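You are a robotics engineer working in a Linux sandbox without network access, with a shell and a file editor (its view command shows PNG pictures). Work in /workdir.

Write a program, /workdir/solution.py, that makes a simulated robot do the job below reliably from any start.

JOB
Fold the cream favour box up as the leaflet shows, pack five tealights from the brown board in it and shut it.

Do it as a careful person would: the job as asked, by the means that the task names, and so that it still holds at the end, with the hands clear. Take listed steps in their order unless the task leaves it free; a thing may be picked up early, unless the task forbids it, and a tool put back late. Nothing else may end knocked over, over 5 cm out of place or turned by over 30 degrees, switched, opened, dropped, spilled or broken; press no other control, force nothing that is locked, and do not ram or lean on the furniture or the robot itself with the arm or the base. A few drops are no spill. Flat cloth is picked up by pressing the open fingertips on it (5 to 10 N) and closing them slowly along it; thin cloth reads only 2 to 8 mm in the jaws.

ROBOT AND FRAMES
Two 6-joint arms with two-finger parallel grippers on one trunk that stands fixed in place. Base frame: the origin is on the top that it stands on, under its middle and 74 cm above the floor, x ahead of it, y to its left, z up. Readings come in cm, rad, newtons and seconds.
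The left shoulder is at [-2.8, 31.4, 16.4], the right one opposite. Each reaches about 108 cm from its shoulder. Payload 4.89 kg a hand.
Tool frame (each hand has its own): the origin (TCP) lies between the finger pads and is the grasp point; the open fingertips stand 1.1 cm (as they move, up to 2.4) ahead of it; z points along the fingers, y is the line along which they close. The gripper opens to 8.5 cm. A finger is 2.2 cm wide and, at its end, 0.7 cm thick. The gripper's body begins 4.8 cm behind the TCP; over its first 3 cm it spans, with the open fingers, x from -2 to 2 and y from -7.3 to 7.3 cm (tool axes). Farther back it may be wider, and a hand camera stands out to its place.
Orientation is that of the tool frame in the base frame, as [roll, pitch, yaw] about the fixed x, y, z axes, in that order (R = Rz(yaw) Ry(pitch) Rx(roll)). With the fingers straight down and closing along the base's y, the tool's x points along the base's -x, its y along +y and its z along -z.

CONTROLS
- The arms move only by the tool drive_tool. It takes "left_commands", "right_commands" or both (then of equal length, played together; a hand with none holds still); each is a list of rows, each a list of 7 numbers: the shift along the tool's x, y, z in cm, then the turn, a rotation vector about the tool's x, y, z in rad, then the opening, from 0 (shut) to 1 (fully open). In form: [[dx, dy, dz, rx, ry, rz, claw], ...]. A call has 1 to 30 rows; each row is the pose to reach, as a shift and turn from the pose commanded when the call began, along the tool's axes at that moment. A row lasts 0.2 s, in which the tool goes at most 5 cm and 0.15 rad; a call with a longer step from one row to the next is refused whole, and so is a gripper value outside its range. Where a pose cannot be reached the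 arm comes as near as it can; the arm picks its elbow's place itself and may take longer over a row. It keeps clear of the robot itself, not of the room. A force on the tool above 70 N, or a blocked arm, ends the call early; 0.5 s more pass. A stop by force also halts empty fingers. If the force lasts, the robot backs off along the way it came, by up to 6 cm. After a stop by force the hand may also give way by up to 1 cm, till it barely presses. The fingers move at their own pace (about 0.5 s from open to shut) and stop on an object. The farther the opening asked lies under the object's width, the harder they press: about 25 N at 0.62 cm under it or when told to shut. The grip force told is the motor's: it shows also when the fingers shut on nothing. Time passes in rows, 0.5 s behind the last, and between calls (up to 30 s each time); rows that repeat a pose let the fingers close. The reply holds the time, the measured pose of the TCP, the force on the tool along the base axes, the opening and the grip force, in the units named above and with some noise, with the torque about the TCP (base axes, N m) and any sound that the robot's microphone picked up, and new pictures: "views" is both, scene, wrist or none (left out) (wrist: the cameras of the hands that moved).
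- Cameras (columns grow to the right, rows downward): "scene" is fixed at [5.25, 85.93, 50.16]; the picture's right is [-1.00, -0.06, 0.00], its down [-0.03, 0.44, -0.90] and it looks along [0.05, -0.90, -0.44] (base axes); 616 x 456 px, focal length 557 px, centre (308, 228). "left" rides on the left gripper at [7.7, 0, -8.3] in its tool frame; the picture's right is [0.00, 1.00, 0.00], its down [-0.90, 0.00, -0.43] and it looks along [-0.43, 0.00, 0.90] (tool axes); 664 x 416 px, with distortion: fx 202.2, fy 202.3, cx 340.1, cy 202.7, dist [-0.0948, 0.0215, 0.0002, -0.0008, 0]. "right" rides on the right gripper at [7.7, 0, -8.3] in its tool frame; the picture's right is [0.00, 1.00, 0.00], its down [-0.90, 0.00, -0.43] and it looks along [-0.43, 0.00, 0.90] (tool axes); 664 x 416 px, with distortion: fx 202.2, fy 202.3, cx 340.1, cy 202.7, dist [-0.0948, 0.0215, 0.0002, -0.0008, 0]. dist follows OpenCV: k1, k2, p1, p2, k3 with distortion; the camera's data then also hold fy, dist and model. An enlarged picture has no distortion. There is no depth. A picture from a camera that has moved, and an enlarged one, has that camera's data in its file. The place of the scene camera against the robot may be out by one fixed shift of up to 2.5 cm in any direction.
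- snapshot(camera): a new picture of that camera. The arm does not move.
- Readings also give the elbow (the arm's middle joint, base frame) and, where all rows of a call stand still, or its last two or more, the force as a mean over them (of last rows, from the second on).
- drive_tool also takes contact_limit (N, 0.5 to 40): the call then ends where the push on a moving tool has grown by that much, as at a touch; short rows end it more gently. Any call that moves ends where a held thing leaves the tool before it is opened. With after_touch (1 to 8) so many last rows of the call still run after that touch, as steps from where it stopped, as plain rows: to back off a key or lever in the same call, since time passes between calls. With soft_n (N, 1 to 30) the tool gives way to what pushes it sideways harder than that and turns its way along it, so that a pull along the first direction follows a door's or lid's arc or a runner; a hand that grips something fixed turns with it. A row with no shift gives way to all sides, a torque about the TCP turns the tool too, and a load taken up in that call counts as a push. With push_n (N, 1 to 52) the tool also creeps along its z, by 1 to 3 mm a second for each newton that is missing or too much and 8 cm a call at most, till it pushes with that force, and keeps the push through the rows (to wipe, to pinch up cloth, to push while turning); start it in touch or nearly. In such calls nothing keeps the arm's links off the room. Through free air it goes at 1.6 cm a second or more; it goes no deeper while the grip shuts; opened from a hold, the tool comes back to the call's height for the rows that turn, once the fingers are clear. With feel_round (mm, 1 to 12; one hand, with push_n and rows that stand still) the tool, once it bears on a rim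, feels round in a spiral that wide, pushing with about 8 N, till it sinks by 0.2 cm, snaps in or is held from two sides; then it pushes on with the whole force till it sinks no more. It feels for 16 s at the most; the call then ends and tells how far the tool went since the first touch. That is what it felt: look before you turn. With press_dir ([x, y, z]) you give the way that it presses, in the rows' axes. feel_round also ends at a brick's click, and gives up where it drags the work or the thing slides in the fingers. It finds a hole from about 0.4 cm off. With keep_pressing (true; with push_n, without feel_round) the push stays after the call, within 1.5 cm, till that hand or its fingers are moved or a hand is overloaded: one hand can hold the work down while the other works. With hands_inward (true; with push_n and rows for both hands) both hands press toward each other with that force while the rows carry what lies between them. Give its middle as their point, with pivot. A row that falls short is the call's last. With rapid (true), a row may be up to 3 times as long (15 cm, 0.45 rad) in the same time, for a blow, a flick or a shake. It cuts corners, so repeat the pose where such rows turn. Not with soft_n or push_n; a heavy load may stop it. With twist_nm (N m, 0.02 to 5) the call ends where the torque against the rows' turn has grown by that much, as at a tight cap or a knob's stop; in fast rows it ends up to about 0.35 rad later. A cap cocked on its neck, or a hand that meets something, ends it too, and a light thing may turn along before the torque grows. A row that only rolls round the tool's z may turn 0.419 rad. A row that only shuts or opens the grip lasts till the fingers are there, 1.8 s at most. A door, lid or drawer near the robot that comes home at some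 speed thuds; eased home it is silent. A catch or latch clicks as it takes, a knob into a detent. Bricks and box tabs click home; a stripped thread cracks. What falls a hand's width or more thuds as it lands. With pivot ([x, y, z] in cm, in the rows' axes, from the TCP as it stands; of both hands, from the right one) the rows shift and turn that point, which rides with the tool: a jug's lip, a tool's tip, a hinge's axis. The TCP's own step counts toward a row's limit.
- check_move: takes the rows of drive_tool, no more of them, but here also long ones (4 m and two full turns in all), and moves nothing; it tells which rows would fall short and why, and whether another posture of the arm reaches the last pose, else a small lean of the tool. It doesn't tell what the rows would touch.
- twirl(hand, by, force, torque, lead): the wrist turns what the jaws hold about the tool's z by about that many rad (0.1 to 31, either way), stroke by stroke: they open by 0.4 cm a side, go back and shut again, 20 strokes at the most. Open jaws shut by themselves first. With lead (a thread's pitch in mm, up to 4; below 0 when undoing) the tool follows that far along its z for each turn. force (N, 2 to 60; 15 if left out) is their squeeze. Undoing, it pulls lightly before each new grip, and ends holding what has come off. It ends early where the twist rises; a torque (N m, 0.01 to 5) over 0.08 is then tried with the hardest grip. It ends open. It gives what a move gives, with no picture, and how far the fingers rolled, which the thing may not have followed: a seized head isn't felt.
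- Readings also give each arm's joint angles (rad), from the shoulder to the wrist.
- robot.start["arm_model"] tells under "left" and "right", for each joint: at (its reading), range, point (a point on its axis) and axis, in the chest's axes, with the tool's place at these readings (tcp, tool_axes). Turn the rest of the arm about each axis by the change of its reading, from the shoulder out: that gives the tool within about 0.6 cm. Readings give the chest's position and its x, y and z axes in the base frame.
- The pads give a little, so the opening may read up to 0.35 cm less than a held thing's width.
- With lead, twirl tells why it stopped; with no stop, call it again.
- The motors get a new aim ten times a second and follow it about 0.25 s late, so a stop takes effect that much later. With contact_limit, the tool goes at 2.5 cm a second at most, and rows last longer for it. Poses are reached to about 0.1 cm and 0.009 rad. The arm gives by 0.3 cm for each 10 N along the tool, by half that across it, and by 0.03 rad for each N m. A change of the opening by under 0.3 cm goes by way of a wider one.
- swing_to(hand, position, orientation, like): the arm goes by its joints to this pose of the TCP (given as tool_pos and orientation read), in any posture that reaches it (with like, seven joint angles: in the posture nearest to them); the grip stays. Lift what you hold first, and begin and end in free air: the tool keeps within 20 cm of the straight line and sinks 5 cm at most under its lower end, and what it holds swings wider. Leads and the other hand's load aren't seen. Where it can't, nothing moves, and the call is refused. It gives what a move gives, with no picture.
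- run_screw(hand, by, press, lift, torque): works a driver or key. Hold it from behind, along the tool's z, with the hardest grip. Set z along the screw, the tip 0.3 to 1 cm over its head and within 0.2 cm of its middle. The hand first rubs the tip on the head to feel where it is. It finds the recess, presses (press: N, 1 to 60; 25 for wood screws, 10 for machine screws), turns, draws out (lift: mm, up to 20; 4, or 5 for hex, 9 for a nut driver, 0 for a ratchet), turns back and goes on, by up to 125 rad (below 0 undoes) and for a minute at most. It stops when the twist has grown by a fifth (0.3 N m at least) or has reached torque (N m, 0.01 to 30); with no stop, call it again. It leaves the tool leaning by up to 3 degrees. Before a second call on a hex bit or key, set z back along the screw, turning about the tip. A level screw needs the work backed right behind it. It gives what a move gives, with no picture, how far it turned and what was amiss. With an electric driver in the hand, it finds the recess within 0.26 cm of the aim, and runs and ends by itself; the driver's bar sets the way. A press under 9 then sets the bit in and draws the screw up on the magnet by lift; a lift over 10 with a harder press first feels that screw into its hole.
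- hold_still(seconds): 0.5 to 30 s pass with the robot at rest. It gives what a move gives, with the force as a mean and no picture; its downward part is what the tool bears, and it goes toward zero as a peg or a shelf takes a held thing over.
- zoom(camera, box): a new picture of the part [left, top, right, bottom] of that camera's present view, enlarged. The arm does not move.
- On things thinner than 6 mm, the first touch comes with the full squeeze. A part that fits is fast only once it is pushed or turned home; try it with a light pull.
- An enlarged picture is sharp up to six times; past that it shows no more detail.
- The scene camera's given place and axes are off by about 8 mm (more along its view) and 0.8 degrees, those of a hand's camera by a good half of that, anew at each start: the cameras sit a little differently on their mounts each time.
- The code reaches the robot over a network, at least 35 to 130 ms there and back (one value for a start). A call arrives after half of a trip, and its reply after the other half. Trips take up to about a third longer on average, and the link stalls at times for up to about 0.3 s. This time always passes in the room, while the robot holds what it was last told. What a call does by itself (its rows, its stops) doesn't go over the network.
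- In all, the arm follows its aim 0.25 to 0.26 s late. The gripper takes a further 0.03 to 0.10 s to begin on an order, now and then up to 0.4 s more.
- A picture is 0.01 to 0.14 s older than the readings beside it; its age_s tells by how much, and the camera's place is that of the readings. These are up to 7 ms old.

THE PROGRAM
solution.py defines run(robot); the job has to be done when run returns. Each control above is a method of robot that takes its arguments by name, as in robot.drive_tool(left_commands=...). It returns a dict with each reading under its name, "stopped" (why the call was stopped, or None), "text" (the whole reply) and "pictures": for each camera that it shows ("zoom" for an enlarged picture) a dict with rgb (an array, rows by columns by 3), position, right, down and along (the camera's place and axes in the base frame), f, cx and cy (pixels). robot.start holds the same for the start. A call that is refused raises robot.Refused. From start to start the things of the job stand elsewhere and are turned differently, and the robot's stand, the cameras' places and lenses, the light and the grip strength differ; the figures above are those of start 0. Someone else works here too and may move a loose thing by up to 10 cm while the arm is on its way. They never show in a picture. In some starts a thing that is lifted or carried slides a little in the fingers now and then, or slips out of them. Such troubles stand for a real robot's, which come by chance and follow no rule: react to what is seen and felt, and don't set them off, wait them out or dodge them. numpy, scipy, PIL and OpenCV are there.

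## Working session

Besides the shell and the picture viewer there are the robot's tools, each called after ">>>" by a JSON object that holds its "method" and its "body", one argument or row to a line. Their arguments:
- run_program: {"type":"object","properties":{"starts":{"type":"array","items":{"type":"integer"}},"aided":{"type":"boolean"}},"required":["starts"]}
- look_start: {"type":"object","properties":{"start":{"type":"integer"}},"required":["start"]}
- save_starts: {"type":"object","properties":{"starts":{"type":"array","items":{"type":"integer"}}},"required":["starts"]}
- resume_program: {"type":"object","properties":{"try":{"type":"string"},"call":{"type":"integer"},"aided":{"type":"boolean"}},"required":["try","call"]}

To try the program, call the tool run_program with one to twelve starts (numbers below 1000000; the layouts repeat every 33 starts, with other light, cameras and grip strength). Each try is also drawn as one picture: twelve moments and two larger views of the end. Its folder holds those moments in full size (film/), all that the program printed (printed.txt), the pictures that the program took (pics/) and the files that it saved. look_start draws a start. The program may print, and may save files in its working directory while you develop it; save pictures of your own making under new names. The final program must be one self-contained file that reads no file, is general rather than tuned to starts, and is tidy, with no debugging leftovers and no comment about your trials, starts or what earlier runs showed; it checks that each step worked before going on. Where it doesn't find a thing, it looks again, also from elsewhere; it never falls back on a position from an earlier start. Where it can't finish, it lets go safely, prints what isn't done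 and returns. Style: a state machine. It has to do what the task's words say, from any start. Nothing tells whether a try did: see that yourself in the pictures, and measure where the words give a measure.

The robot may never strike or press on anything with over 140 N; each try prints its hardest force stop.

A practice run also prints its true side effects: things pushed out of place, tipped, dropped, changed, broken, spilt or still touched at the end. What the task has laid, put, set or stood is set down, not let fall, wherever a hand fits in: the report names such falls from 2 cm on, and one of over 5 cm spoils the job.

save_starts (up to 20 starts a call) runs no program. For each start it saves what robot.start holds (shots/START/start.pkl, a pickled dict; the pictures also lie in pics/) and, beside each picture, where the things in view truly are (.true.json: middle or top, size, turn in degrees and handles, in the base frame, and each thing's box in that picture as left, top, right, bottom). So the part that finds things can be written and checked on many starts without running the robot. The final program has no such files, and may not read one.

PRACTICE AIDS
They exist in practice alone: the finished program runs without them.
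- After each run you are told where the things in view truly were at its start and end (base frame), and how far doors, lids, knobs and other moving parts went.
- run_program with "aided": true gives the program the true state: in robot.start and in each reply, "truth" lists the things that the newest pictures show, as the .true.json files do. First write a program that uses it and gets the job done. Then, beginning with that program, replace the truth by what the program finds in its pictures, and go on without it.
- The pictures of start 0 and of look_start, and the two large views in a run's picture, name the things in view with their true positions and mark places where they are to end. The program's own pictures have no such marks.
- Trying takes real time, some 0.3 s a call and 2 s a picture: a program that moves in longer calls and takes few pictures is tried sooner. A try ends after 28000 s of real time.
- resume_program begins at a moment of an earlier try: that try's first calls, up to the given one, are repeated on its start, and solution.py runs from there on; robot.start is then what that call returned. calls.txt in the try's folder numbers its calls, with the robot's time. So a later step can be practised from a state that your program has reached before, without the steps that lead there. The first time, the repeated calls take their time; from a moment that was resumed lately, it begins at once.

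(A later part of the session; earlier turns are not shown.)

```bash
cd /workdir; cat src/a_geom.py src/b_rig.py
```

```text
"""Fold the favour box as its leaflet shows, pack five tealights in it and shut it.

Lengths are in cm and angles in degrees, except joint angles. For every fold one hand presses the
card down while the other bends a panel well past its final angle, since creases spring back.
"""
import re
from collections import Counter, namedtuple
from functools import reduce
from itertools import product

import cv2
import numpy as np
from scipy import ndimage, optimize
from scipy.spatial.transform import Rotation

X, Y, Z = np.eye(3)
Pose = namedtuple('Pose', 'p R w')  # TCP position, tool axes, opening


class Trouble(Exception):
    """A step cannot go on as planned."""


# ---------------------------------------------------------------- geometry

def norm(v):
    return np.sqrt(dot(v, v))


def unit(v):
    v = np.asarray(v, float)
    return v / np.maximum(norm(v), 1e-9)[..., None]


def dot(a, b):
    return np.einsum('...i,...i', a, b)


def cross(a, b):
    return a[..., [1, 2, 0]] * b[..., [2, 0, 1]] - a[..., [2, 0, 1]] * b[..., [1, 2, 0]]


def sind(a):
    return np.sin(np.radians(a))


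def cosd(a):
    return np.cos(np.radians(a))


def rot(axis, angle):
    return cv2.Rodrigues(unit(axis) * np.radians(angle))[0]


def rot_z(angle):
    c, s = cosd(angle), sind(angle)
    o = 0 * c
    return np.stack([np.stack(row, -1) for row in ((c, -s, o), (s, c, o), (o, o, o + 1))], -2)


def turn_between(a, b):
    return Rotation.from_matrix(a.T @ b).as_rotvec()


def frame(z, y):
    """Tool axes with the fingers along z, closing as nearly along y as they can."""
    z = unit(z)
    y = unit(y - z * dot(y, z)[..., None])
    return np.stack([cross(y, z), y, z], -1)


def apply(R, p):
    return (R @ np.asarray(p, float)[..., None])[..., 0]


def vec(*parts):
    return np.stack(np.broadcast_arrays(*parts), -1).astype(float)


def chain(a, b, n):
    return [a + (b - a) * t for t in np.linspace(0, 1, n)]


def rect(x0, x1, y0, y1):
    return [(x0, y0), (x1, y0), (x1, y1), (x0, y1)]


def to_world(place, points):
    """Points (n, 3) of a thing that stands at place = (x, y, yaw), or at each of many places."""
    place = np.asarray(place, float)
    return points @ np.swapaxes(rot_z(place[..., 2]), -1, -2) + (place * [1, 1, 0])[..., None, :]


def to_local(place, points):
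    place = np.asarray(place, float)
    return (points - (place * [1, 1, 0])[..., None, :]) @ rot_z(place[..., 2])


def pose_at(place, pose):
    place = np.asarray(place, float)
    turn = rot_z(place[..., 2])
    return Pose(apply(turn, pose.p) + place * [1, 1, 0], turn @ pose.R, pose.w)


def shifted(pose, step):
    return pose._replace(p=pose.p + step)


def gaps(a, ra, b, rb):
    """Smallest distance between two sets of spheres; either may be a batch of sets."""
    a, b = a.astype('f'), b.astype('f')
    a = np.concatenate([a, dot(a, a)[..., None], np.ones_like(a[..., :1])], -1)
    b = np.concatenate([-2 * b, np.ones_like(b[..., :1]), dot(b, b)[..., None] + .003], -1)
    if b.ndim == 2 and np.isscalar(rb):
        return (np.sqrt((b @ a.reshape(-1, b.shape[1]).T).min(0)).reshape(a.shape[:-1]) - ra).min(-1) - rb
    d = a @ np.swapaxes(b, -1, -2).copy()
    d = np.sqrt(d, out=d).reshape(*d.shape[:-2], -1)
    d -= np.add.outer(ra + np.zeros(a.shape[-2]), rb + np.zeros(b.shape[-2])).astype('f').ravel()
    return d.min(-1)


def least(*values):
    return reduce(np.minimum, values)


def search(score, low, high, rng, sizes, enough=np.inf, hopeless=-np.inf):
    """Evolutionary search in a box, in rounds of these sizes. score(candidates, floor) may skip what falls
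    under floor. It gives up under a value that starts at hopeless and rises to just under zero."""
    low, high = np.array(low, float), np.array(high, float)
    best, values = np.zeros((0, len(low))), np.zeros(0)
    for i, size in enumerate(sizes):
        new = rng.uniform(low, high, (size, len(low)))
        if i:
            steps = rng.normal(size=new.shape) * (rng.random(new.shape) < .4) * .17 * .87 ** i
            new = np.clip(best[rng.integers(0, len(best), size)] + steps * (high - low), low, high)
        values = np.r_[values, score(new, values[-1] if i else -12)]
        order = np.argsort(-values)[:sizes[-1] // 10]
        best, values = np.r_[best, new][order], values[order]
        if values[0] > enough or values[0] < min(hopeless + 1.5 * i, -.3):
            break
    return values[0], best[0]


# ---------------------------------------------------------------- the robot's shape
# The left arm (side -1) mirrors the right one (side 1). An arm is a string of spheres:
# foot, shoulder, upper arm, elbow, forearm, wrist, gripper, camera and fingers.

FOOT = np.array([6, -42, 16.4])
JOINT_LOW = np.array([-1.6, -1.5, .4, -1, .45, -2.95])
JOINT_HIGH = np.array([2.3, 1.8, 2.76, 4.6, 2.7, 2.95])
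RADII = np.repeat([10.4, 8.3, 6.1, 8.2, 7, 5.2, 4.6, 6.4, 4.6, 5.8, 4.7, 3.8, 4.6, 4.1, 4.7, 2.7, 1.2, 1.5, 1.2],
                  [4, 4, 7, 5, 3, 1, 3, 4, 2, 1, 2, 1, 2, 3, 1, 1, 1, 6, 4])
UPPER, ELBOW, WRIST, HAND, FINGERS, TIPS = 8, 17, 29, 37, 45, 51
MAST = [((0, 10), (-17, 80), 3.15), ((-10, 10), (6, 10), 2.7), ((0, 3.9), (0, 4), 4.8), ((-17, 82), (-17, 83), 10)]  # rods in x, z
TIP_CORNERS = np.array([[x, y, 0] for x in (1.1, -1.1) for y in (.65, -.65)])
STIFFNESS = 30  # N per cm


def tip_length(width):
    """How far the fingertips stand ahead of the TCP at this opening."""
    return 2.4 - 5.715 * (.995 - np.sqrt(1 - ((np.asarray(width) / 2 - .577) / 5.715) ** 2))


def tip_at(point, R, width):
    return Pose(point - tip_length(width) * R[..., 2], R, width)


def inverse(side, pose):
    """Joint angles for a pose, and whether they are usable."""
    mirror = np.array([1, side, 1.])
    z, x = pose.R[..., 2] * mirror, pose.R[..., 0] * mirror
    centre = pose.p * mirror - 24.2 * z - FOOT
    radius = norm(centre[..., :2])
    q1 = np.arctan2(centre[..., 1], centre[..., 0]) - np.arcsin(np.minimum(13.4 / radius, 1))
    q1 = (q1 + 2.2) % (2 * np.pi) - 2.2
    out = vec(np.cos(q1), np.sin(q1), 0)
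    across = cross(Z, out)
    q5 = np.arccos(np.clip(dot(z, across), -1, 1))
    link = unit(cross(z, across))
    pitch = np.arctan2(-link[..., 2], dot(link, out))
    wrist = centre - 10 * link
    u, h = dot(wrist, out), wrist[..., 2]
    bend = (u * u + h * h - 42.5 ** 2 - 39.2 ** 2) / (2 * 42.5 * 39.2)
    q3 = np.arccos(np.clip(bend, -1, 1))
    q2 = np.arctan2(u, h) - np.arctan2(39.2 * np.sin(q3), 42.5 + 39.2 * np.cos(q3))
    q4 = (q2 + q3 - pitch + 1.335) % (2 * np.pi) - 1.335
    q6 = np.arctan2(dot(cross(x, link), z), -dot(link, x))
    q = vec(q1, q2, q3, q4, q5, q6)
    return q, (joint_room(q) > 0) & (radius > 14)


def joint_room(q):
    """How far the joints are from their limits and from singular postures, in rad."""
    q2, q23, pitch = q[..., 1], q[..., 1] + q[..., 2], q[..., 1] + q[..., 2] - q[..., 3]
    reach = 42.5 * np.sin(q2) + 39.2 * np.sin(q23) + 10 * np.cos(pitch)
    return np.minimum(np.minimum(q - JOINT_LOW, JOINT_HIGH - q).min(-1), (reach - 8) / 30)


def sphere_weights():
    """The spheres' middles as weights of the vectors that forward lists."""
    foot, up, n, upper, fore, link, x, y, z, wy, wz, ahead = np.eye(12)
    shoulder, elbow = foot + 13.8 * n, foot + .7 * n + 42.5 * upper
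    wrist1 = elbow + 39.2 * fore
    wrist2 = wrist1 + 12.7 * n
    wrist3 = wrist2 + 10 * link
    tcp = wrist3 + 24.2 * z
    tip = tcp + ahead
    return np.array(
        chain(foot - 10 * up, foot + 2 * up, 4) + chain(shoulder - 10 * n, shoulder + 2 * n, 4)
        + chain(shoulder + 4 * upper, shoulder + 40 * upper, 9) + chain(elbow + 2 * n, elbow + 14 * n, 3)
        + chain(elbow + fore, elbow + 36 * fore, 9) + chain(wrist1 - 2 * n, wrist1 + 12 * n, 4)
        + [wrist2 - 1.8 * n - 3 * link] + chain(wrist2 + 3 * link, wrist2 + 11 * link, 3)
        + chain(wrist3 - 2 * z, wrist3 + 15.5 * z, 5)
        + [tcp - x - 11 * z, tcp + 8.2 * x - 9.4 * z, tcp + 5.5 * x - 12 * z]
        + [point for s in (1, -1) for point in chain(tip + s * (wy / 2 + 1.8 * y) - 5.3 * z,
                                                     tcp + s * (4.9 * y + .08 * wy) - 6.6 * z - .28 * wz, 3)]
        + [tip + s * (wy / 2 + .3 * y) - h * z for s in (1, -1) for h in (1.2, 3)] + [tcp])


SPHERE_WEIGHTS = sphere_weights()


def forward(side, q, width=0.):
    """The tool's pose and the arm's spheres at these joint angles."""
    q1, q2, q3, q4, q5, q6 = (q[..., i, None] for i in range(6))
    out = np.cos(q1) * X + np.sin(q1) * Y
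    n = cross(Z, out)
    upper = np.sin(q2) * out + np.cos(q2) * Z
    fore = np.sin(q2 + q3) * out + np.cos(q2 + q3) * Z
    pitch = q2 + q3 - q4
    link = np.cos(pitch) * out - np.sin(pitch) * Z
    z = n * np.cos(q5) - (np.sin(pitch) * out + np.cos(pitch) * Z) * np.sin(q5)
    x = -link * np.cos(q6) - cross(z, link) * np.sin(q6)
    y, w = cross(z, x), np.asarray(width, float)[..., None]
    parts = np.broadcast_arrays(FOOT, Z, n, upper, fore, link, x, y, z, w * y, w * z, tip_length(w) * z)
    parts = np.stack(parts, -2) * [1, side, 1]
    points, x, z = SPHERE_WEIGHTS @ parts, parts[..., 6, :], parts[..., 8, :]
    return Pose(points[..., -1, :], np.stack([x, cross(z, x), z], -1), width), points[..., :-1, :]


def components(points):
    return np.ascontiguousarray(np.moveaxis(points, -1, 0), 'f')


def mast_gap(points, radii):
    x, y, z = components(points)
    distances = []
    for (x0, z0), (x1, z1), radius in MAST:
        dx, dz = x1 - x0, z1 - z0
        t = np.clip(((x - x0) * dx + (z - z0) * dz) / (dx * dx + dz * dz), 0, 1)
        distances.append(np.sqrt((x - x0 - t * dx) ** 2 + y * y + (z - z0 - t * dz) ** 2) - radius)
    return (least(*distances) - radii).min(-1)


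def arm_gap(a, b):
    return np.minimum(gaps(a[..., ELBOW:, :], RADII[ELBOW:], b, RADII),
                      gaps(a[..., :ELBOW, :], RADII[:ELBOW], b[..., ELBOW:, :], RADII[ELBOW:]))


# ---------------------------------------------------------------- the box's shape
# Box frame: origin in the middle of the base, y toward the lid. A state maps panels to fold angles.

CARD = .3
Panel = namedtuple('Panel', 'parent hinge out length outline')
PANELS = {
    'base': Panel(None, 0 * X, X, 0, rect(-8.66, 8.66, -6.69, 6.66)),
    'front wall': Panel('base', -6.69 * Y, -Y, 5.29, rect(-8.66, 8.66, -11.98, -6.69)),
    'wall top': Panel('front wall', -11.98 * Y, -Y, .68, rect(-8.3, 8.3, -12.66, -11.98)),
    'inner wall': Panel('wall top', -12.66 * Y, -Y, 5.24, rect(-8.05, 8.05, -17.9, -12.66)),
    'back wall': Panel('base', 6.66 * Y, Y, 5.28, rect(-8.66, 8.66, 6.66, 11.94)),
    'lid': Panel('back wall', 11.94 * Y, Y, 12.46, rect(-8.18, 8.18, 11.94, 24.25)),
    'flap': Panel('lid', 24.25 * Y, Y, 4.45, [(-7.75, 24.25), (7.75, 24.25), (6.5, 28.7), (-6.5, 28.7)]),
}
for sx, hand in ((-1, 'left'), (1, 'right')):
    PANELS[hand + ' side'] = Panel('base', sx * 8.66 * X, sx * X, 5.26, rect(sx * 8.66, sx * 13.92, -6.31, 6.31))
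    PANELS[hand + ' wing'] = Panel('lid', sx * 8.18 * X, sx * X, 4.45, [
        (sx * x, y) for x, y in ((8.18, 12.45), (9.9, 13.3), (11.4, 14.9), (12.65, 17.4), (12.65, 21.85), (8.18, 23.8))])
    for sy, end in ((-1, 'front'), (1, 'back')):
        PANELS[f'{hand} {end} ear'] = Panel(hand + ' side', sy * 6.31 * Y, sy * Y, 5.9, [
            (sx * x, sy * y) for x, y in ((9, 6.31), (13.7, 6.31), (13.7, 10.7), (12.2, 12.2), (9, 12.2))])
SIDES = ['left side', 'right side']
EARS = ['left front ear', 'right front ear', 'left back ear', 'right back ear']
FRONT = ['front wall', 'wall top', 'inner wall']
WINGS = ['left wing', 'right wing']
LID_FLAPS = WINGS + ['flap']
LATCHED = dict.fromkeys(FRONT + SIDES + EARS[:2], 90)
SHUT = dict.fromkeys(LID_FLAPS + EARS + ['back wall', 'lid'], 89)


def folded(name, points, state):
    """Where points of a panel of the flat blank come to lie."""
    points = np.array(points, float)
    while name != 'base':
        panel = PANELS[name]
        if state.get(name):
            hinge = panel.hinge + CARD / 2 * Z
            points = hinge + (points - hinge) @ rot(cross(panel.out, Z), state[name]).T
        name = panel.parent
    return points


def standing_sides(state):
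    return [name for name in SIDES if state.get(name, 0) > 50]


def front_angles(state):
    return state.get('front wall', 0), state.get('wall top', 0) + state.get('inner wall', 0)


def front_closed(state):
    wall, bend = front_angles(state)
    return wall > 78 and bend > 155


def lid_angle(state):
    """From the flat blank: 180 when shut."""
    return state.get('back wall', 0) + state.get('lid', 0)


def along(outline, step):
    corners = np.array(outline, float)
    return np.concatenate([np.linspace(a, b, int(norm(b - a) / step) + 1, endpoint=False)
                           for a, b in zip(corners, np.roll(corners, -1, 0))])


def thinned(points):
    return points[np.unique(np.round(points / 1.5), axis=0, return_index=True)[1]]


def box_points(state):
    return thinned(np.concatenate([folded(name, vec(*along(panel.outline, 2.2).T, CARD / 2), state)
                                   for name, panel in PANELS.items()]))


def raised(points):
    return np.r_[points[points[:, 2] > 1.5], [-50 * Z]]


# ---------------------------------------------------------------- the room

BOARD = 8.5, 12, .9  # half width, half length, thickness
LEAFLET = 21, 9.65, 26.5  # half width, half depth, height
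LIGHT_RADIUS, LIGHT_HEIGHT, WAX_LEVEL = 2.1, 2., 1.4
TABLE = np.array([35, 59.7])  # half depth, half width


class Room:
    """Where things were last seen, and how much room that leaves."""

    def __init__(self):
        self.box = self.board = self.leaflet = None  # places (x, y, yaw)
        self.state, self.worked = {}, set()  # the box's folds, and the panels touched since it was seen
        self.lights = np.zeros((0, 3))  # middles of the tealights outside the box
        self.table = None  # its middle (x, y)

    def table_gap(self, points):
        return TABLE[0] - 1 - abs(points[..., 0] - self.table[0])

    def in_box(self, points):
        return (abs(to_local(self.box, points))[:, :2] < [8.3, 6.6]).all(1)

    def leaflet_gap(self, points, radii):
        if self.leaflet is None:
            return (points[..., 2] - radii - LEAFLET[2]).min(-1)
        x, y, z = components(to_local(self.leaflet, points))
        slope = .551 * z - .834 * (y + LEAFLET[1]) - .5
        return (reduce(np.maximum, (abs(x) - LEAFLET[0], abs(y) - LEAFLET[1], z - LEAFLET[2], slope)) - radii).min(-1)

    def furniture_gap(self, points):
        """A wall stands behind the leaflet and a rack along the board's side of the table. On the other
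        side, a cabinet stands along the half that is next to the wall."""
        if self.leaflet is None or self.board is None:
            return least(60 - points[..., 0], 34 + points[..., 0], 59 - abs(points[..., 1]))
        x = (points[..., 0] - self.table[0]) * np.sign(self.leaflet[0] - self.table[0])
        y = (points[..., 1] - self.table[1]) * np.sign(self.board[1])
        return least(TABLE[0] - x, TABLE[1] + 2.5 - y, np.maximum(TABLE[1] + 2.5 + y, least(-x, 80 + y)))

    def arm_gap(self, spheres):
        """Room round an arm: to itself, the mast, the table, the furniture and the leaflet."""
        def part(first, last=None):
            return spheres[..., first:last, :], RADII[first:last]
        moving, radii = part(UPPER, TIPS)
        return least(gaps(*part(32), *part(0, 14)), gaps(*part(WRIST, 31), *part(0, 4)) + 2,
                     gaps(*part(42), *part(21, 27)) - 1, mast_gap(*part(UPPER)),
                     (np.minimum(moving[..., 2], self.furniture_gap(moving)) - radii).min(-1), self.leaflet_gap(*part(WRIST)))

    def light_gap(self, spheres, lights=None):
        lights = self.lights if lights is None else lights
        return gaps(spheres[..., HAND:, :], RADII[HAND:], np.r_[lights, [-50 * Z]], 1.5)

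    def box_gap(self, places, points):
        """Room round the box's points at each of these places. Flat card slides under the robot."""
        world = to_world(places, points)
        (x, y, z), (u, v, _) = components(world), components(to_local(self.board, world))
        u, v = abs(u) - BOARD[0], abs(v) - BOARD[1]
        board = np.maximum(np.where(least(u, v) > 0, np.sqrt(u * u + v * v), np.maximum(u, v)), z - 3)
        feet = np.sqrt((x - 6) ** 2 + (abs(y) - 42) ** 2) - 10.8
        stand = least(np.where(z < 2, 9, feet), np.where(z < .8, 9, np.sqrt(x * x + y * y) - 5))
        high = points[:, 2] > 6.5
        return least(self.leaflet_gap(world, 0), least(board, stand).min(-1), mast_gap(world[:, high], 0) if high.any() else 9,
                     gaps(world, 0, np.r_[self.lights, [-50 * Z]], LIGHT_RADIUS))


# ---------------------------------------------------------------- moving

class Arm:
    def __init__(self, name, reply):
        self.name, self.side = name, 1 if name == 'right' else -1
        self.holding = False
        self.white, self.camera_error = None, np.zeros(6)
        self.read(reply)
        self.aim = self.pose

    def read(self, reply):
        def get(key):
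            return np.array(reply[f'{self.name}_{key}'], float)
        axes = Rotation.from_euler('xyz', get('orientation')).as_matrix()
        self.pose = Pose(get('tool_pos'), axes, float(np.clip(get('gripper_width'), 0, 8.5)))
        self.force = get('ft_force')
        self.q = np.delete(get('joint angles'), 2)

    def spheres(self):
        return forward(self.side, self.q, self.pose.w)[1]


class Rig:
    """Both arms, moved along checked paths."""

    def __init__(self, robot, room):
        self.robot, self.room = robot, room
        self.arms = [Arm('left', robot.start), Arm('right', robot.start)]
        self.rng = np.random.default_rng(0)
        self.time, self.sounds = 0, ''

    def other(self, arm):
        return self.arms[arm is self.arms[0]]

    def call(self, name, **arguments):
        try:
            reply = getattr(self.robot, name)(**arguments)
        except self.robot.Refused as why:
            raise Trouble(f'{name} was refused: {why}')
        DEV.called(name, reply)  #DEV
        self.time = reply.get('time', self.time)
        self.sounds += ''.join(re.findall(r'heard:.*', reply['text']))
        for arm in self.arms:
            if arm.name + '_tool_pos' in reply:
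                arm.read(reply)
        return reply

    def play(self, paths, step=4., turn=.14, wait=0, **options):
        """Move the arms through poses. A hand that holds the card down keeps pressing meanwhile.
        Returns whether a contact limit ended the move."""
        count = len(next(iter(paths.values())))
        paths = {**{arm: [arm.aim] * count for arm in self.arms if arm.holding}, **paths}
        rows = {arm: [arm.aim] for arm in paths}
        for i in range(count):
            legs = {arm: (rows[arm][-1], path[i], turn_between(rows[arm][-1].R, path[i].R))
                    for arm, path in paths.items()}
            n = int(max(max(norm(b.p - a.p) / step, norm(r) / turn) for a, b, r in legs.values()) + .999) or 1
            for arm, (a, b, r) in legs.items():
                rows[arm] += [Pose(a.p + (b.p - a.p) * t, a.R @ Rotation.from_rotvec(r * t).as_matrix(), b.w)
                              for t in np.arange(1, n + 1) / n]
        rows = {arm: poses[1:] + poses[-1:] * wait for arm, poses in rows.items()}
        while any(rows.values()):
            n = min(next((i for i, pose in enumerate(poses[:30]) if norm(turn_between(arm.aim.R, pose.R)) > 2.6),
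                         min(30, len(poses))) for arm, poses in rows.items())
            commands = {arm.name + '_commands': [
                [*map(float, arm.aim.R.T @ (p - arm.aim.p)), *map(float, turn_between(arm.aim.R, R)), float(w / 8.5)]
                for p, R, w in poses[:n]] for arm, poses in rows.items()}
            reply = self.call('drive_tool', views='none', **commands, **options)
            stopped = reply['stopped'] or ('out of reach' in reply['text'] and 'a pose was out of reach')
            if not stopped:
                for arm in rows:
                    arm.aim, rows[arm] = rows[arm][n - 1], rows[arm][n:]
                continue
            DEV.log('   stop:', stopped[:400], '|', DEV.extra(reply), *[a.q for a in rows])  #DEV
            for arm in rows:
                arm.aim = arm.pose._replace(w=arm.aim.w)
            if 'left the tool' in stopped:
                done = int(re.search(r'row (\d+)', stopped)[1]) - 1
                return self.play({arm: poses[done:] for arm, poses in rows.items()}, 4.9, .149, **options)
            if 'as much as was asked' in stopped:
                return True
            raise Trouble(stopped)
        return False

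    def spheres_at(self, arm, poses):
        """The arm's spheres at these poses, and the room round each."""
        poses = Pose(*map(np.array, zip(*poses)))
        q, usable = inverse(arm.side, poses)
        spheres = forward(arm.side, q, poses.w)[1]
        return spheres, np.where(usable, self.room.arm_gap(spheres), -20)

    def path_gap(self, arm, poses):
        """The room round an arm along these poses, with the other arm parked at its best."""
        spheres, gap = self.spheres_at(arm, poses)
        q = inverse(arm.side, Pose(*map(np.array, zip(*poses))))[0]
        if gap.min() < 0 or abs(np.diff(q, axis=0)).max(initial=0) > 2:
            return min(gap.min(), -1)
        return min(gap.min(), self.parkings(self.other(arm), spheres[::3])[2].max() - 1)

    def parkings(self, arm, others):
        """Raised postures of an arm: joint angles, poses, and their gaps to these spheres of the other arm."""
        q = np.array([[q1, -.12, bend, bend - .12, np.pi / 2, np.clip(arm.q[5], -1.5, 1.5)]
                      for q1 in (1.7, 1.3, .9, .5, 0, -.4) for bend in (1.2, .7)])
        poses, spheres = forward(arm.side, q)
        gap = arm_gap(others[:, None], spheres[None]).min(0)
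        return q, poses, np.where(self.room.arm_gap(spheres) > 1.5, gap, -20)

    def route(self, arm, goal, width, margin):
        """Joint angles along a free way to goal, by two random trees; None if there is none."""
        start, others = arm.q, self.other(arm).spheres()
        box = np.zeros((1, 3)) if self.room.box is None else to_world(self.room.box, box_points(self.room.state))

        def line(a, b):
            return np.linspace(a, b, int(abs(a - b).max() / .04) + 2)

        def clearance(q):
            spheres = forward(arm.side, q, width)[1]
            hand, radii = spheres[:, WRIST:], RADII[WRIST:]
            return least(self.room.arm_gap(spheres), arm_gap(spheres, others), (hand[..., 2] - radii).min(-1) - 6,
                         gaps(hand, radii, raised(box), 0))

        def free(q):
            need = least(margin, ends[0] - .3 + 4 * abs(q - start).max(1), ends[1] - .3 + 4 * abs(q - goal).max(1))
            return (clearance(q) > need) & (joint_room(q) > min(-.08, joint_room(start) - .03))

        def nearest(tree, q):
            return min(tree, key=lambda branch: abs(branch[-1] - q).sum())

        ends = clearance(np.array([start, goal]))
        if arm_gap(forward(arm.side, goal, width)[1], others) < .2:
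            return None
        trees, way = [[[start]], [[goal]]], [start, goal]
        if not free(line(start, goal)).all():
            for i in range(600):
                growing, facing = trees[i % 2], trees[1 - i % 2]
                q = growing[self.rng.integers(len(growing))][-1] + self.rng.normal(size=6) * [.4, .3, .3, .3, .2, .4]
                branch = nearest(growing, q)
                leg = line(branch[-1], q)
                reached = np.cumprod(free(leg)).sum()
                if reached < 3:
                    continue
                growing.append(branch + [leg[reached - 1]])
                meeting = nearest(facing, leg[reached - 1])
                if free(line(leg[reached - 1], meeting[-1])).all():
                    way = (growing[-1] + meeting[::-1])[::-1 if i % 2 else 1]
                    break
            else:
                return None
        legs, i = [], 0
        while i < len(way) - 1:
            j = next((j for j in range(len(way) - 1, i + 1, -1) if free(line(way[i], way[j])).all()), i + 1)
            legs.append(line(way[i], way[j]))
            i = j
        return np.concatenate(legs)

    def travel(self, arm, goal, depth=2):
        """Bring a hand through free air to a pose. The arms make way for each other up to depth times over."""
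        q, usable = inverse(arm.side, goal)
        if not usable:
            raise Trouble('a pose is out of reach')
        for margin in (3, 1.5):
            way = self.route(arm, q, max(goal.w, arm.pose.w), margin)
            if way is not None:
                break
        else:
            if not depth or self.other(arm).holding:
                raise Trouble(f'no free way for the {arm.name} arm')
            self.park(self.other(arm), forward(arm.side, np.linspace(arm.q, q, 8))[1], depth - 1)
            return self.travel(arm, goal, 0)
        p, R, _ = forward(arm.side, way)[0]
        rows = [0]
        for i in range(1, len(way) - 1):
            if norm(p[i + 1] - p[rows[-1]]) > 4.8 or norm(turn_between(R[rows[-1]], R[i + 1])) > .148:
                rows.append(i)
        self.play({arm: [Pose(p[i], R[i], goal.w) for i in rows[1:]] + [goal]}, 4.9, .149, wait=1)
        arm.aim = arm.pose._replace(w=goal.w)

    def draw_in(self):
        """Swing both arms level until they are over the table, and only then raise them."""
        for arm in self.arms:
            poses, spheres = forward(arm.side, arm.q + np.outer(np.arange(0, 1.6, .05), np.eye(6)[0]))
            inside = np.argmax((abs(spheres[:, ELBOW:, 1]) + RADII[ELBOW:]).max(1) < 56)
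            self.play({arm: [Pose(p, R, 0.) for p, R in zip(poses.p[:inside + 1], poses.R)]})
        self.play({arm: [shifted(arm.aim, (44 - arm.aim.p[2]) * Z)] for arm in self.arms})

    def withdraw(self, arm):
        """Loosen the fingers of a hand that is low down, and lift it: straight up, or else away from the other."""
        pressing, arm.holding = arm.holding, False
        if arm.pose.p[2] > 16:
            return
        if not pressing and arm.pose.p[2] < 9:
            self.play({arm: [arm.aim._replace(w=min(arm.pose.w + 1.2, 8.5))]}, wait=3)
        away, rise = unit((arm.pose.p - self.other(arm).pose.p) * [1, 1, 0]), max(12 - arm.aim.p[2], 2)
        ways = [[shifted(arm.aim, t * rise * direction / direction[2]) for t in (.1, .3, .6, 1)]
                for direction in (Z, -arm.aim.R[:, 2], Z + .5 * away, Z + away)]

        def room_along(way):
            spheres, gap = self.spheres_at(arm, way)
            return min(gap.min(), arm_gap(spheres, self.other(arm).spheres()).min(), .8)
        self.play({arm: max(ways, key=room_along)}, 2.)

    def park(self, arm, others, depth=1):
        """Take an arm up out of the way of these spheres of the other arm."""
        q, poses, gap = self.parkings(arm, others)
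        blocked = self.parkings(arm, self.other(arm).spheres()[None])[2] < 2
        best = np.argmax(least(3 * gap - 6, gap, 7) - .3 * abs(q - arm.q).max(1) - abs(q[:, 0] - .6) - blocked * (2 if depth else 30))
        self.travel(arm, Pose(poses.p[best], poses.R[best], 0.), depth)

    def make_way(self, arm, poses):
        """Park the other arm if it stands near these poses."""
        spheres, idle = self.spheres_at(arm, poses)[0], self.other(arm)
        if arm_gap(spheres, idle.spheres()).min() < 5:
            self.park(idle, spheres)
```

```bash
cd /workdir; cat src/c_see.py src/c_eyes.py
```

```text
# ---------------------------------------------------------------- reading pictures

GRIPPER_OUTLINE = np.array([(322, 224), (362, 224), (368, 262), (580, 416), (104, 416), (316, 262)])


class View:
    """A hand camera's picture. Each colour is a layer: 1 on it, -1 off it, 0 where the robot hides things."""

    def __init__(self, picture, arm, robot_parts):
        self.arm, self.picture = arm, picture
        self.axes = np.array([picture[key] for key in ('right', 'down', 'along')]).T
        r, g, b = np.moveaxis(100 * np.log(picture['rgb'].astype('f') + 6), -1, 0)
        self.sharp = np.dstack([(r + g + b) / 3, (r + g) / 2 - b, r - g])
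        soft = cv2.GaussianBlur(self.sharp, (0, 0), 1)
        light = soft[..., 0] - np.percentile(soft[..., 0], 90)
        if arm.white is None:
            bright = soft[light > -25]
            counts, levels = np.histogram(bright[:, 1], 80, (-20, 20))
            arm.white = np.median(bright[abs(bright[:, 1] - levels[ndimage.gaussian_filter(counts, 2).argmax()]) < 2], 0)
        yellow, red = soft[..., 1] - arm.white[1], soft[..., 2] - arm.white[2]
        purple, brown = (yellow < -14) & (red > 6), (yellow > 12) & (red > 4 + .42 * yellow)
        hidden = np.uint8((light < -125) & (yellow < 9) | (yellow < -7) & ~ndimage.binary_dilation(purple, iterations=3))
        hidden, robot = cv2.morphologyEx(hidden, cv2.MORPH_OPEN, np.ones((3, 3))), np.zeros_like(hidden)
        cv2.fillPoly(robot, [GRIPPER_OUTLINE], int(arm.pose.w < 1))
        for spheres, radii in robot_parts:
            for (u, v), size in zip(self.pixels(spheres), .7 * radii / norm(spheres - self.origin())):
                if size < .8:
                    cv2.circle(robot, (int(u), int(v)), int(picture['f'] * size), 1, -1)
        seen = 1 - cv2.dilate(hidden | robot, np.ones((5, 5))).astype('f')
        cream = np.where(brown, -1, np.clip((yellow - 4.5 + np.minimum(light + 25, 0) / 12) / 2, -1, 1))
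        self.layers = {name: (seen * layer).astype('f') for name, layer in dict(
            seen=1, cream=cream * ~purple, brown=2. * brown - 1 + purple, purple=2. * purple - 1).items()}

    def origin(self):
        return self.picture['position'] + self.axes @ self.arm.camera_error[:3]

    def pixels(self, points):
        picture, (k1, k2, p1, p2, _) = self.picture, self.picture['dist']
        rays = (points - self.origin()) @ (self.axes @ rot(self.arm.camera_error[3:], norm(self.arm.camera_error[3:])))
        depth = np.maximum(rays[..., 2], .3 * norm(rays[..., :2]) + 1e-6)
        x, y = rays[..., 0] / depth, rays[..., 1] / depth
        r2 = x * x + y * y
        scale = 1 + r2 * (k1 + k2 * r2) + 2 * (p1 * y + p2 * x)
        return vec(picture['f'] * (x * scale + p2 * r2) + picture['cx'], picture['fy'] * (y * scale + p1 * r2) + picture['cy'])

    def colour(self, name, points):
        return sample(self.layers[name], self.pixels(points))

    def edge_strength(self, points, directions, lines, reach):
        """Look across edges for a sharp step or, where lines is set, a dark line. Returns the pixels,
        the pixel shift of one step across, and the strength at each step within reach."""
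        at = self.pixels(points)
        along = self.pixels(points + .1 * directions) - at
        size = np.maximum(.5, .08 * self.picture['f'] / norm(points - self.origin()))[:, None]
        across = unit(along)[:, ::-1] * [1, -1] * size
        line = at[:, None] + np.arange(-reach - 6, reach + 7)[:, None] * across[:, None]
        profile = sum(sample(self.sharp, line + k * along[:, None]) for k in (-3, -1, 1, 3))[..., :2] / [-90, 24]

        def near(k):
            return profile[:, 6 + k:profile.shape[1] - 6 + k]
        step = np.maximum(abs(near(2) - near(-2)) - .35 * abs(near(6) - near(-6)), 0)
        ridge = np.maximum(near(0) - (near(3) + near(-3)) / 2, 0)
        strength = np.where(lines[:, None], ridge.sum(-1), 1.4 * step.sum(-1))
        seen = sample(self.layers['seen'], line[:, reach + 2:reach + 11:4]).min(1) > .99
        return at, across, strength, seen & (norm(along) > .4 * size[:, 0])


def sample(image, pixels):
    flat = pixels.reshape(-1, 2).astype('f')
    rows = np.resize(flat, (len(flat) // 256 + 1, 256, 2))
    values = cv2.remap(image, rows, None, cv2.INTER_LINEAR)
    return values.reshape(-1, *image.shape[2:])[:len(flat)].reshape(pixels.shape[:-1] + image.shape[2:])


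def grid(xs, ys, z=0.):
    return vec(*np.meshgrid(xs, ys), z).reshape(-1, 3)


class Pattern:
    """Points of a thing that have a colour (sign 1) or lack it (sign -1). A miss counts strictness times."""

    def __init__(self, colour, inside, outside=np.zeros((0, 3)), strictness=1):
        self.colour, self.points, self.strictness = colour, np.r_[inside, outside], strictness
        self.signs = np.r_[np.ones(len(inside)), -np.ones(len(outside)) * len(inside) / max(len(outside), 1)] / len(inside)

    def values(self, views, places):
        world = to_world(places, self.points)
        return np.concatenate([view.colour(self.colour, world) * self.signs for view in views], -1) / len(views)

    def score(self, views, places):
        values = self.values(views, places)
        return np.minimum(values, self.strictness * values).sum(-1)

    def agreement(self, views, place):
        """How much of the pattern is in sight, and how well that part agrees (-1 to 1)."""
        values = self.values(views, place)
        return abs(values).sum() / abs(self.signs).sum(), values.sum() / (abs(values).sum() + 1e-6)

    def locate(self, views, middle, span, rng, first=1500):
        """The best place within a span: the most promising of many random ones are searched around."""
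        def score(places, _=None):
            return np.concatenate([self.score(views, part) for part in np.array_split(places, len(places) // 400)])

        def around(place, near):
            return search(score, place - np.minimum(span, near), place + np.minimum(span, near), rng, [400] * 4)
        places = rng.uniform(np.subtract(middle, span), np.add(middle, span), (first, 3))
        found = [around(place, [6, 6, 20]) for place in places[np.argsort(-score(places))[:first // 1500]]]
        return around(max(found, key=lambda result: result[0])[1], [2, 2, 6])[1]


def leaflet_pattern():
    def face(points):
        return vec(points[:, 0], points[:, 1] * .551 - LEAFLET[1], points[:, 1] * .834)
    drawings = [(x, y) for y in (14.7, 23.5) for x in (-15.2, -5, 5.1)] + [(15.2, 24)]
    inside = [grid([x - 2, x, x + 2], [y - 1, y + 1]) for x, y in drawings]
    inside += [grid([x - 3, x, x + 3], [4.4, 7]) for x in (-10.3, 10.1)]
    paper = [grid([-19, -17, -3.5, 0, 4, 16.5, 19], [3, 7]), grid(np.arange(-18, 19, 4), [10.4, 19.2, 27.7]),
             grid([12, 15, 18], [13, 16])]
    return Pattern('cream', face(np.concatenate(inside)), face(np.concatenate(paper)), 3)


def board_pattern():
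    rim = [vec(*along(rect(-8.5 - d, 8.5 + d, -12 - d, 12 + d), 2.5).T, BOARD[2]) for d in (-.8, -2, .4, 1.6)]
    return Pattern('brown', np.r_[rim[0], rim[1]], np.r_[rim[2], rim[3]])


def find_lights(views, middle, half, height):
    """Tealights within half of a point, as purple discs on a map of the level of their middles."""
    offsets = np.arange(-half, half, .15)
    points = vec(*np.meshgrid(offsets + middle[0], offsets + middle[1]), height)
    purple = [view.colour('purple', points) for view in views]
    purple = sum(purple) / np.maximum(sum(abs(layer) for layer in purple), 1)
    radius = .15 * norm(vec(*np.mgrid[-18:19, -18:19]))
    disc = np.clip(2.2 - radius, 0, .8) - .15 * (abs(radius - 2.45) < .25)
    response, found = cv2.filter2D(purple, -1, disc / disc[disc > 0].sum(), borderType=cv2.BORDER_CONSTANT), []
    while response.max() > .4:
        peak = points[np.unravel_index(response.argmax(), response.shape)]
        distance = norm(points - peak)
        weights = np.maximum(response - response.max() + .1, 0) * (distance < 1.2)
        found.append(np.tensordot(weights, points, 2) / weights.sum())
        response[distance < 3.3] = -1
    return np.reshape(found, (-1, 3))


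def find_table(views):
    """The table's middle. Its front edge is the nearest long line where the pictures turn dark."""
    def drops(points, out):
        def light(view, step):
            return sample(view.sharp, view.pixels(points + step * out))[..., 0]
        return sum(np.clip(light(view, -1) - light(view, 1) - 15, 0, 40) * (view.colour('brown', points + out) < .5)
                   for view in views).sum(0)

    xs, ys = np.arange(15, 80, .5), np.arange(-9, 9, .5)
    ahead = drops(vec(*np.meshgrid(xs, np.arange(-55, 56, 2)), 0), X)
    first = np.argmax(ahead > .5 * ahead.max())
    front = xs[first + ahead[first:first + 5].argmax()]
    lines = vec(*np.meshgrid(ys, front - np.arange(2, 20))[::-1], 0)
    return np.array([front - TABLE[0], ys[sum(drops(lines + side * TABLE[1] * Y, side * Y) for side in (-1, 1)).argmax()]])


class BoxModel:
    """The box's edges and faces, and how they fit some views."""

    def __init__(self):
        self.names = list(PANELS)
        self.borders = np.zeros((len(PANELS), max(len(panel.outline) for panel in PANELS.values()), 3))
        rows = []
        for i, panel in enumerate(PANELS.values()):
            corners = vec(*np.array(panel.outline).T, 0)
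            for j, (a, b) in enumerate(zip(corners, np.roll(corners, -1, 0))):
                direction, n = unit(b - a), int(norm(b - a) / 1.1 + .3)
                out = cross(direction, Z) * np.sign(cross(direction, Z) @ (a - corners.mean(0)))
                self.borders[i, j] = *out[:2], -out @ a
                rows += [(i, a + (b - a) * (k + .5) / n, direction, out) for k in range(n)]
        self.owner, self.point, self.direction, self.out = map(np.array, zip(*rows))
        beyond = self.inside(self.point + .1 * self.out)
        self.hinge = np.where(beyond.any(0), np.maximum(beyond.argmax(0), self.owner), 0)
        self.fill = np.r_[grid(np.arange(-13.2, 14, 2.4), np.arange(-17.3, 28.5, 2.27), CARD / 2)]
        covered = self.inside(self.fill, .3)
        self.fill, self.fill_owner = self.fill[covered.any(0)], covered.argmax(0)[covered.any(0)]

    def inside(self, points, margin=0.):
        """For each panel, which of these points of the blank (or of its own list) lie in it."""
        return (points[..., :2] @ np.swapaxes(self.borders[..., :2], 1, 2) + self.borders[:, None, :, 2]
                + margin * norm(self.borders[:, None, :, :2]) <= 0).all(-1)

    def frames(self, place, state):
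        """Each panel's turn and shift from the blank into the world."""
        frames = {None: (rot_z(place[2]), place * [1, 1, 0])}
        for name, panel in PANELS.items():
            (R, t), hinge = frames[panel.parent], panel.hinge + CARD / 2 * Z
            turn = R @ rot(vec(panel.out[1], -panel.out[0], 0), state[name]) if state.get(name) else R
            frames[name] = turn, t + (R - turn) @ hinge
        return map(np.array, zip(*list(frames.values())[1:]))

    def pattern(self, state):
        R, t = self.frames(np.zeros(3), state)
        return Pattern('cream', thinned(apply(R[self.fill_owner], self.fill) + t[self.fill_owner]))

    def edges(self, view, place, state, reach):
        """The edge points in sight: their panels, their places on the blank, and what edge_strength finds."""
        R, t = self.frames(place, state)
        eyes = apply(np.swapaxes(R, 1, 2), view.origin() - t) - CARD / 2 * Z
        toward = unit(eyes[self.owner] - self.point)
        face, bend = np.sign(toward[:, 2:]), np.array([state.get(name, 0) for name in self.names])[self.hinge]
        lines = np.where(self.hinge > 0, abs(bend) < 15, (toward * self.out).sum(-1) > .25)
        local = self.point + CARD / 2 * (Z + face * (Z * ((self.hinge > 0) | ~lines)[:, None]
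                                                     - self.out * np.clip(bend / 90, -1, 1)[:, None]))
        world = apply(R[self.owner], local) + t[self.owner]
        rays = (world - view.origin()) @ R
        share = -eyes[:, 2:] / np.where(abs(rays[..., 2]) < 1e-6, 1e-6, rays[..., 2])
        blocked = self.inside(eyes[:, None] + share[..., None] * rays) & (share > 0) & ((1 - share) * norm(rays) > .1)
        blocked[self.owner, np.arange(len(world))] = False
        rows = ~blocked.any(0)
        *found, seen = view.edge_strength(world[rows], apply(R[self.owner], self.direction)[rows], lines[rows], reach)
        return [part[seen] for part in (self.owner[rows], self.hinge[rows], local[rows], *found)]

    def support(self, views, place, state):
        """Per panel, the evidence for this shape and the most that its edges in sight could give."""
        evidence, most = np.zeros((2, len(PANELS)))
        R, t = self.frames(place, state)
        for view in views:
            owner, hinge, _, _, _, strength = self.edges(view, place, state, 2)
            weight = np.where(hinge > 0, .25, 1)
            np.add.at(evidence, owner, weight * (np.minimum((strength * [.6, .9, 1, .9, .6]).max(1), .9) - .4))
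            np.add.at(most, owner, weight * .5)
            cream = view.colour('cream', apply(R[self.fill_owner], self.fill) + t[self.fill_owner])
            np.add.at(evidence, self.fill_owner, np.minimum(cream, 0) * .7)
        return evidence, most

    def quality(self, views, place, state):
        """How much better the edges fit here than a little beside: about 0.7 if right and 0.1 if wrong."""
        evidence, most = np.sum(self.support(views, place, state), 1)
        beside = [self.support(views, place + step, state)[0].sum() for step in grid([-.5, .5], [-.5, .5])]
        return (evidence - np.mean(beside) + 3) / (most + 5)

    def refine(self, views, place, state, spreads, reaches=(10, 6, 3), arms=(), firmness=.5):
        """Fit the place, the panels' angles within their spreads, and these arms' cameras to the edges."""
        names = list(spreads)
        start = np.r_[place, [state.get(name, 0) for name in names], np.zeros(6 * len(arms))]
        spread = np.r_[np.array([1, 1, 4]) / firmness, list(spreads.values()), ([.4] * 3 + [.5] * 3) * len(arms)]
        values = np.r_[start[:3 + len(names)], *(arm.camera_error for arm in arms)]

        def unpack(values):
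            for arm, error in zip(arms, values[3 + len(names):].reshape(-1, 6)):
                arm.camera_error = error
            return values[:3], {**state, **dict(zip(names, values[3:]))}

        def misses(values):
            R, t = self.frames(*unpack(values))
            return np.concatenate([((view.pixels(apply(R[owner], local) + t[owner]) - at) * across).sum(-1)
                                   for view, owner, local, at, across in matches])

        for reach in reaches:
            matches, weights = [], []
            for view in views:
                owner, hinge, local, at, across, strength = self.edges(view, *unpack(values), reach)
                steps = np.arange(-reach, reach + 1)
                peak = (np.sqrt(strength) * np.exp(-.5 * (steps / reach) ** 2)).argmax(1)
                around = strength ** 2 * (abs(steps - steps[peak, None]) <= 2) + 1e-9
                at = at + across * (around @ steps / around.sum(1))[:, None]
                matches.append((view, owner, local, at, across / norm(across)[:, None] ** 2))
                weights.append(np.clip(strength[np.arange(len(at)), peak] - .15, 0, .8) * np.where(hinge > 0, .3, 1))
            miss = misses(values)
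            slopes = np.array([(misses(values + .01 * step) - miss) / .01 for step in np.eye(len(values))]).T
            change = 0 * values
            for scale in (reach, reach / 2, max(reach / 4, 1), 1):
                weight = .5 * np.concatenate(weights) / (1 + ((miss + slopes @ change) / scale) ** 2) ** 2
                change = -np.linalg.solve(slopes.T * weight @ slopes + np.diag(spread ** -2),
                                          slopes.T * weight @ miss + (values - start) / spread ** 2)
            values = values + change
        return unpack(values)

    def fit(self, views, place, state, worked):
        """The evidence, place and state that result from a guess. Panels that do not fit are tried at all angles."""
        fixed = LATCHED if LATCHED.items() <= state.items() else {}

        def refine(place, state, reaches):
            spreads = {name: 15 if name in worked else 3 for name in state if abs(state[name]) > 4 and name not in fixed}
            return self.refine(views, place, {name: state[name] for name in [*spreads, *fixed]}, spreads, reaches)

        place, state = refine(place, state, (12, 7, 4))
        for _ in range(2):
            evidence, most = self.support(views, place, state)
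            doubtful = [name for name, got, could in zip(PANELS, evidence, most)
                        if name in {*worked, *state} - {*fixed} and got < could * (.5 if name in worked else .1) - 1]
            before = state
            for name in doubtful:
                trials = [state] + [{**state, name: angle} for angle in range(-45 * ('ear' in name), 136, 5)]
                values = [self.support(views, place, trial)[0].sum() for trial in trials]
                values[0] += 1 if name in worked else 3
                state = trials[np.argmax(values)]
            if state is before:
                break
            place, state = refine(place, state, (6, 3))
        return self.support(views, place, state)[0].sum(), place, state

    def read(self, views, place, states, worked, rng):
        """The best fit from some guessed states, starting at a place and at wherever the card shows."""
        starts = []
        for state in states:
            for start in (place, self.pattern(state).locate(views, place, [16, 16, 45], rng)):
                start = self.refine(views, start, state, {}, (12, 6))[0]
                starts.append((self.support(views, start, state)[0].sum(), start, state))
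        starts.sort(key=lambda start: -start[0])
        distinct = [start for i, start in enumerate(starts) if not any(
            start[2] is other[2] and norm(start[1] - other[1]) < .5 for other in starts[:i])]
        return max((self.fit(views, start, state, worked) for _, start, state in distinct[:3]), key=lambda fit: fit[0])


# ---------------------------------------------------------------- looking

class Eyes:
    """Keeps the room up to date from the hands' cameras."""

    def __init__(self, rig):
        self.rig, self.room, self.model = rig, rig.room, BoxModel()
        self.patterns = {'leaflet': leaflet_pattern(), 'board': board_pattern()}
        self.seen_state = {}

    def view(self, arm):
        picture = self.rig.call('snapshot', camera=arm.name)['pictures'][arm.name]
        mast = [(np.insert(np.linspace(a, b, 20), 1, 0, 1), radius) for a, b, radius in MAST]
        return View(picture, arm, [(arm.spheres()[:HAND], RADII[:HAND]), (self.rig.other(arm).spheres(), RADII), *mast])

    def overview(self, roll, x):
        rig = self.rig
        for arm in sorted(rig.arms, key=lambda arm: -arm.side * arm.pose.p[1]):
            rig.travel(arm, Pose(vec(x, -18 * arm.side, 46), rot_z(roll * arm.side) @ frame(-Z, Y), 0.))
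        return [self.view(arm) for arm in rig.arms]

    def survey(self, x):
        """Find everything from high over the table. Returns the views."""
        room, rng = self.room, self.rig.rng
        ahead = self.overview(0, x)
        views = ahead + self.overview(90, x)
        room.table = find_table(ahead)
        for name, pattern in {**self.patterns, 'box': self.model.pattern(room.state)}.items():
            places = [pattern.locate(views, [*room.table, 0], [TABLE[0], 45, 180], rng, 12000)]
            if getattr(room, name) is not None:
                places.insert(0, pattern.locate(views, getattr(room, name), [14, 14, 45], rng))
            place = places[np.argmax(pattern.score(views, np.array(places)) - .05 * np.arange(len(places)))]
            DEV.log('  found', name, place, np.round(pattern.agreement(views, place), 2))  #DEV
            share, agreement = pattern.agreement(views, place)
            if share < .15 or agreement < .6:
                raise Trouble(f'the {name} is not in sight')
            setattr(room, name, place)
        lights = self.lights_near(views, room.table, TABLE[1])
        room.lights = lights[~room.in_box(lights) & (room.table_gap(lights) > -1)]
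        return views

    def calibrate(self, views):
        """Two low views of the flat blank by a hand, turned opposite ways, show how its camera really sits."""
        room = self.room
        for arm in self.rig.arms:
            yaws = np.arange(0, 360, 30)
            for _ in range(2):
                pose = self.look_pose([arm], yaws, (22, 28, 34))[1]
                if pose:
                    self.go_look(arm, pose)
                    views = views + [self.view(arm)]
                    yaws = np.degrees(np.arctan2(pose.R[1, 0], pose.R[0, 0])) + np.arange(-60, 61, 30)
        place = self.model.pattern({}).locate(views[-1:], room.box, [3, 3, 8], self.rig.rng)
        room.box = self.model.refine(views, place, {}, {}, (16, 12, 8, 5, 3, 3), self.rig.arms)[0]
        DEV.log('  calibrated', room.box, *[a.camera_error for a in self.rig.arms], np.round([self.model.quality([v], room.box, {}) for v in views], 2))  #DEV
        if min(self.model.quality([view], room.box, {}) for view in views[4:]) < .3:
            for arm in self.rig.arms:
                arm.camera_error = np.zeros(6)
            raise Trouble('the views of the blank do not agree')

    def target(self):
        return to_world(self.room.box, 3 * Y[None])[0]

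    def look_pose(self, arms, yaws, heights):
        """The best arm and pose from which to see the box; the pose is None if there is none."""
        rig, best = self.rig, (0, None, None)
        for arm in arms:
            choices = np.array([(yaw, lean, height) for height in heights for yaw in yaws for lean in (0, -15, 15, -30)])
            yaw, lean, height = choices.T
            R = rot_z(yaw) @ frame(vec(0, sind(lean), -cosd(lean)), Y)
            poses = Pose(self.target() - height[:, None] * R[..., 2] - 3 * R[..., 0], R, 0 * yaw)
            q, usable = inverse(arm.side, poses)
            costs = .06 * (height - heights[0]) + .03 * abs(lean) + .1 * abs(q - arm.q).max(1) + .4 * (arm is not arms[0])
            for i in np.argsort(costs):
                if usable[i] and 3 - costs[i] > best[0]:
                    pose = Pose(poses.p[i], R[i], 0.)
                    best = max(best, (min(rig.path_gap(arm, [pose]), 3) - costs[i], arm, pose), key=lambda option: option[0])
        return best[1:]

    def go_look(self, arm, pose):
        """Bring a hand to a pose, with the other arm out of its view."""
        rig = self.rig
        idle, spheres = rig.other(arm), rig.spheres_at(arm, [pose])[0]
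        sight = np.array(chain(self.target(), pose.p, 5))
        if arm_gap(spheres, idle.spheres()).min() < 5 or gaps(idle.spheres()[ELBOW:], RADII[ELBOW:], sight, 0) < 14:
            rig.park(idle, spheres)
        rig.travel(arm, pose)

    def guesses(self):
        """States that the last piece of work may have left the box in."""
        room = self.room
        yield room.state
        for names, outcomes in ((FRONT, ((0, 0, 0), (20, 10, 40), (48, 52, 20), (48, 52, 60), (85, 70, 75))),
                                (['back wall', 'lid'], ((0, 0), (12, 10), (28, 0), (52, 52), (75, 65), (88, 78)))):
            if room.worked & set(names):
                yield from ({**self.seen_state, **dict(zip(names, angles))} for angles in outcomes)

    def view_box(self, favourite):
        """Measure the box's place and folds from above. Returns the view."""
        rig, room, model = self.rig, self.room, self.model
        for yaws in ((0, 180, 20, -20, 160, 200), (60, 90, 120, 240, 270, 300)):
            arm, pose = self.look_pose([favourite, rig.other(favourite)], room.box[2] + np.array(yaws), (24, 29, 34))
            if not pose:
                continue
            self.go_look(arm, pose)
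            views = [self.view(arm)]
            _, place, state = model.read(views, room.box, list(self.guesses()), room.worked, rig.rng)
            DEV.viewed(self, views, place, state)  #DEV
            if model.quality(views, place, state) > .35:
                if front_closed(state):
                    state.update(LATCHED)
                room.box, room.state, room.worked, self.seen_state = place, state, set(), state
                return views[0]
        raise Trouble('the box is not as expected')

    def confirm_box(self, arms, tolerance):
        """Check from where the hands are that the box has not moved."""
        room, model = self.room, self.model
        views = [self.view(arm) for arm in arms]
        place = model.refine(views, room.box, room.state, {}, (10, 6, 3), firmness=2)[0]
        DEV.confirmed(self, views, place)  #DEV
        moved, room.box = norm((place - room.box) * [1, 1, .2]), place
        if moved > tolerance or model.quality(views, place, room.state) < .3:
            raise Trouble('the box has moved')

    def confirm_room(self, view):
        for name, pattern in self.patterns.items():
            share, agreement = pattern.agreement([view], getattr(self.room, name))
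            DEV.log('  still', name, round(share, 2), round(agreement, 2))  #DEV
            if share > .4 and agreement < .4:
                raise Trouble(f'the {name} has moved')

    def lights_near(self, views, middle, half):
        """The middles of the tealights near a point, on the board or beside it."""
        lights = []
        for point in find_lights(views, middle, half, BOARD[2] + WAX_LEVEL):
            on_board = (abs(to_local(self.room.board, point[None])[0, :2]) < BOARD[:2]).all()
            lights += [point] if on_board else list(find_lights(views, point, 4, WAX_LEVEL)[:1])
        return np.reshape(lights, (-1, 3)) + (LIGHT_HEIGHT / 2 - WAX_LEVEL) * Z

    def find_light(self, arm, expected, tolerance):
        """Where a tealight is, seen from close by."""
        lights = self.lights_near([self.view(arm)], expected, 6)
        DEV.lit(expected, lights)  #DEV
        lights = lights[norm(lights - expected) < tolerance]
        if not len(lights):
            raise Trouble('a tealight has moved')
        return lights[0]

    def packed_lights(self, view):
        """The tealights in the box, in its frame."""
        lights = find_lights([view], self.room.box, 13, CARD + WAX_LEVEL)
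        return to_local(self.room.box, lights[self.room.in_box(lights)])[:, :2]
```

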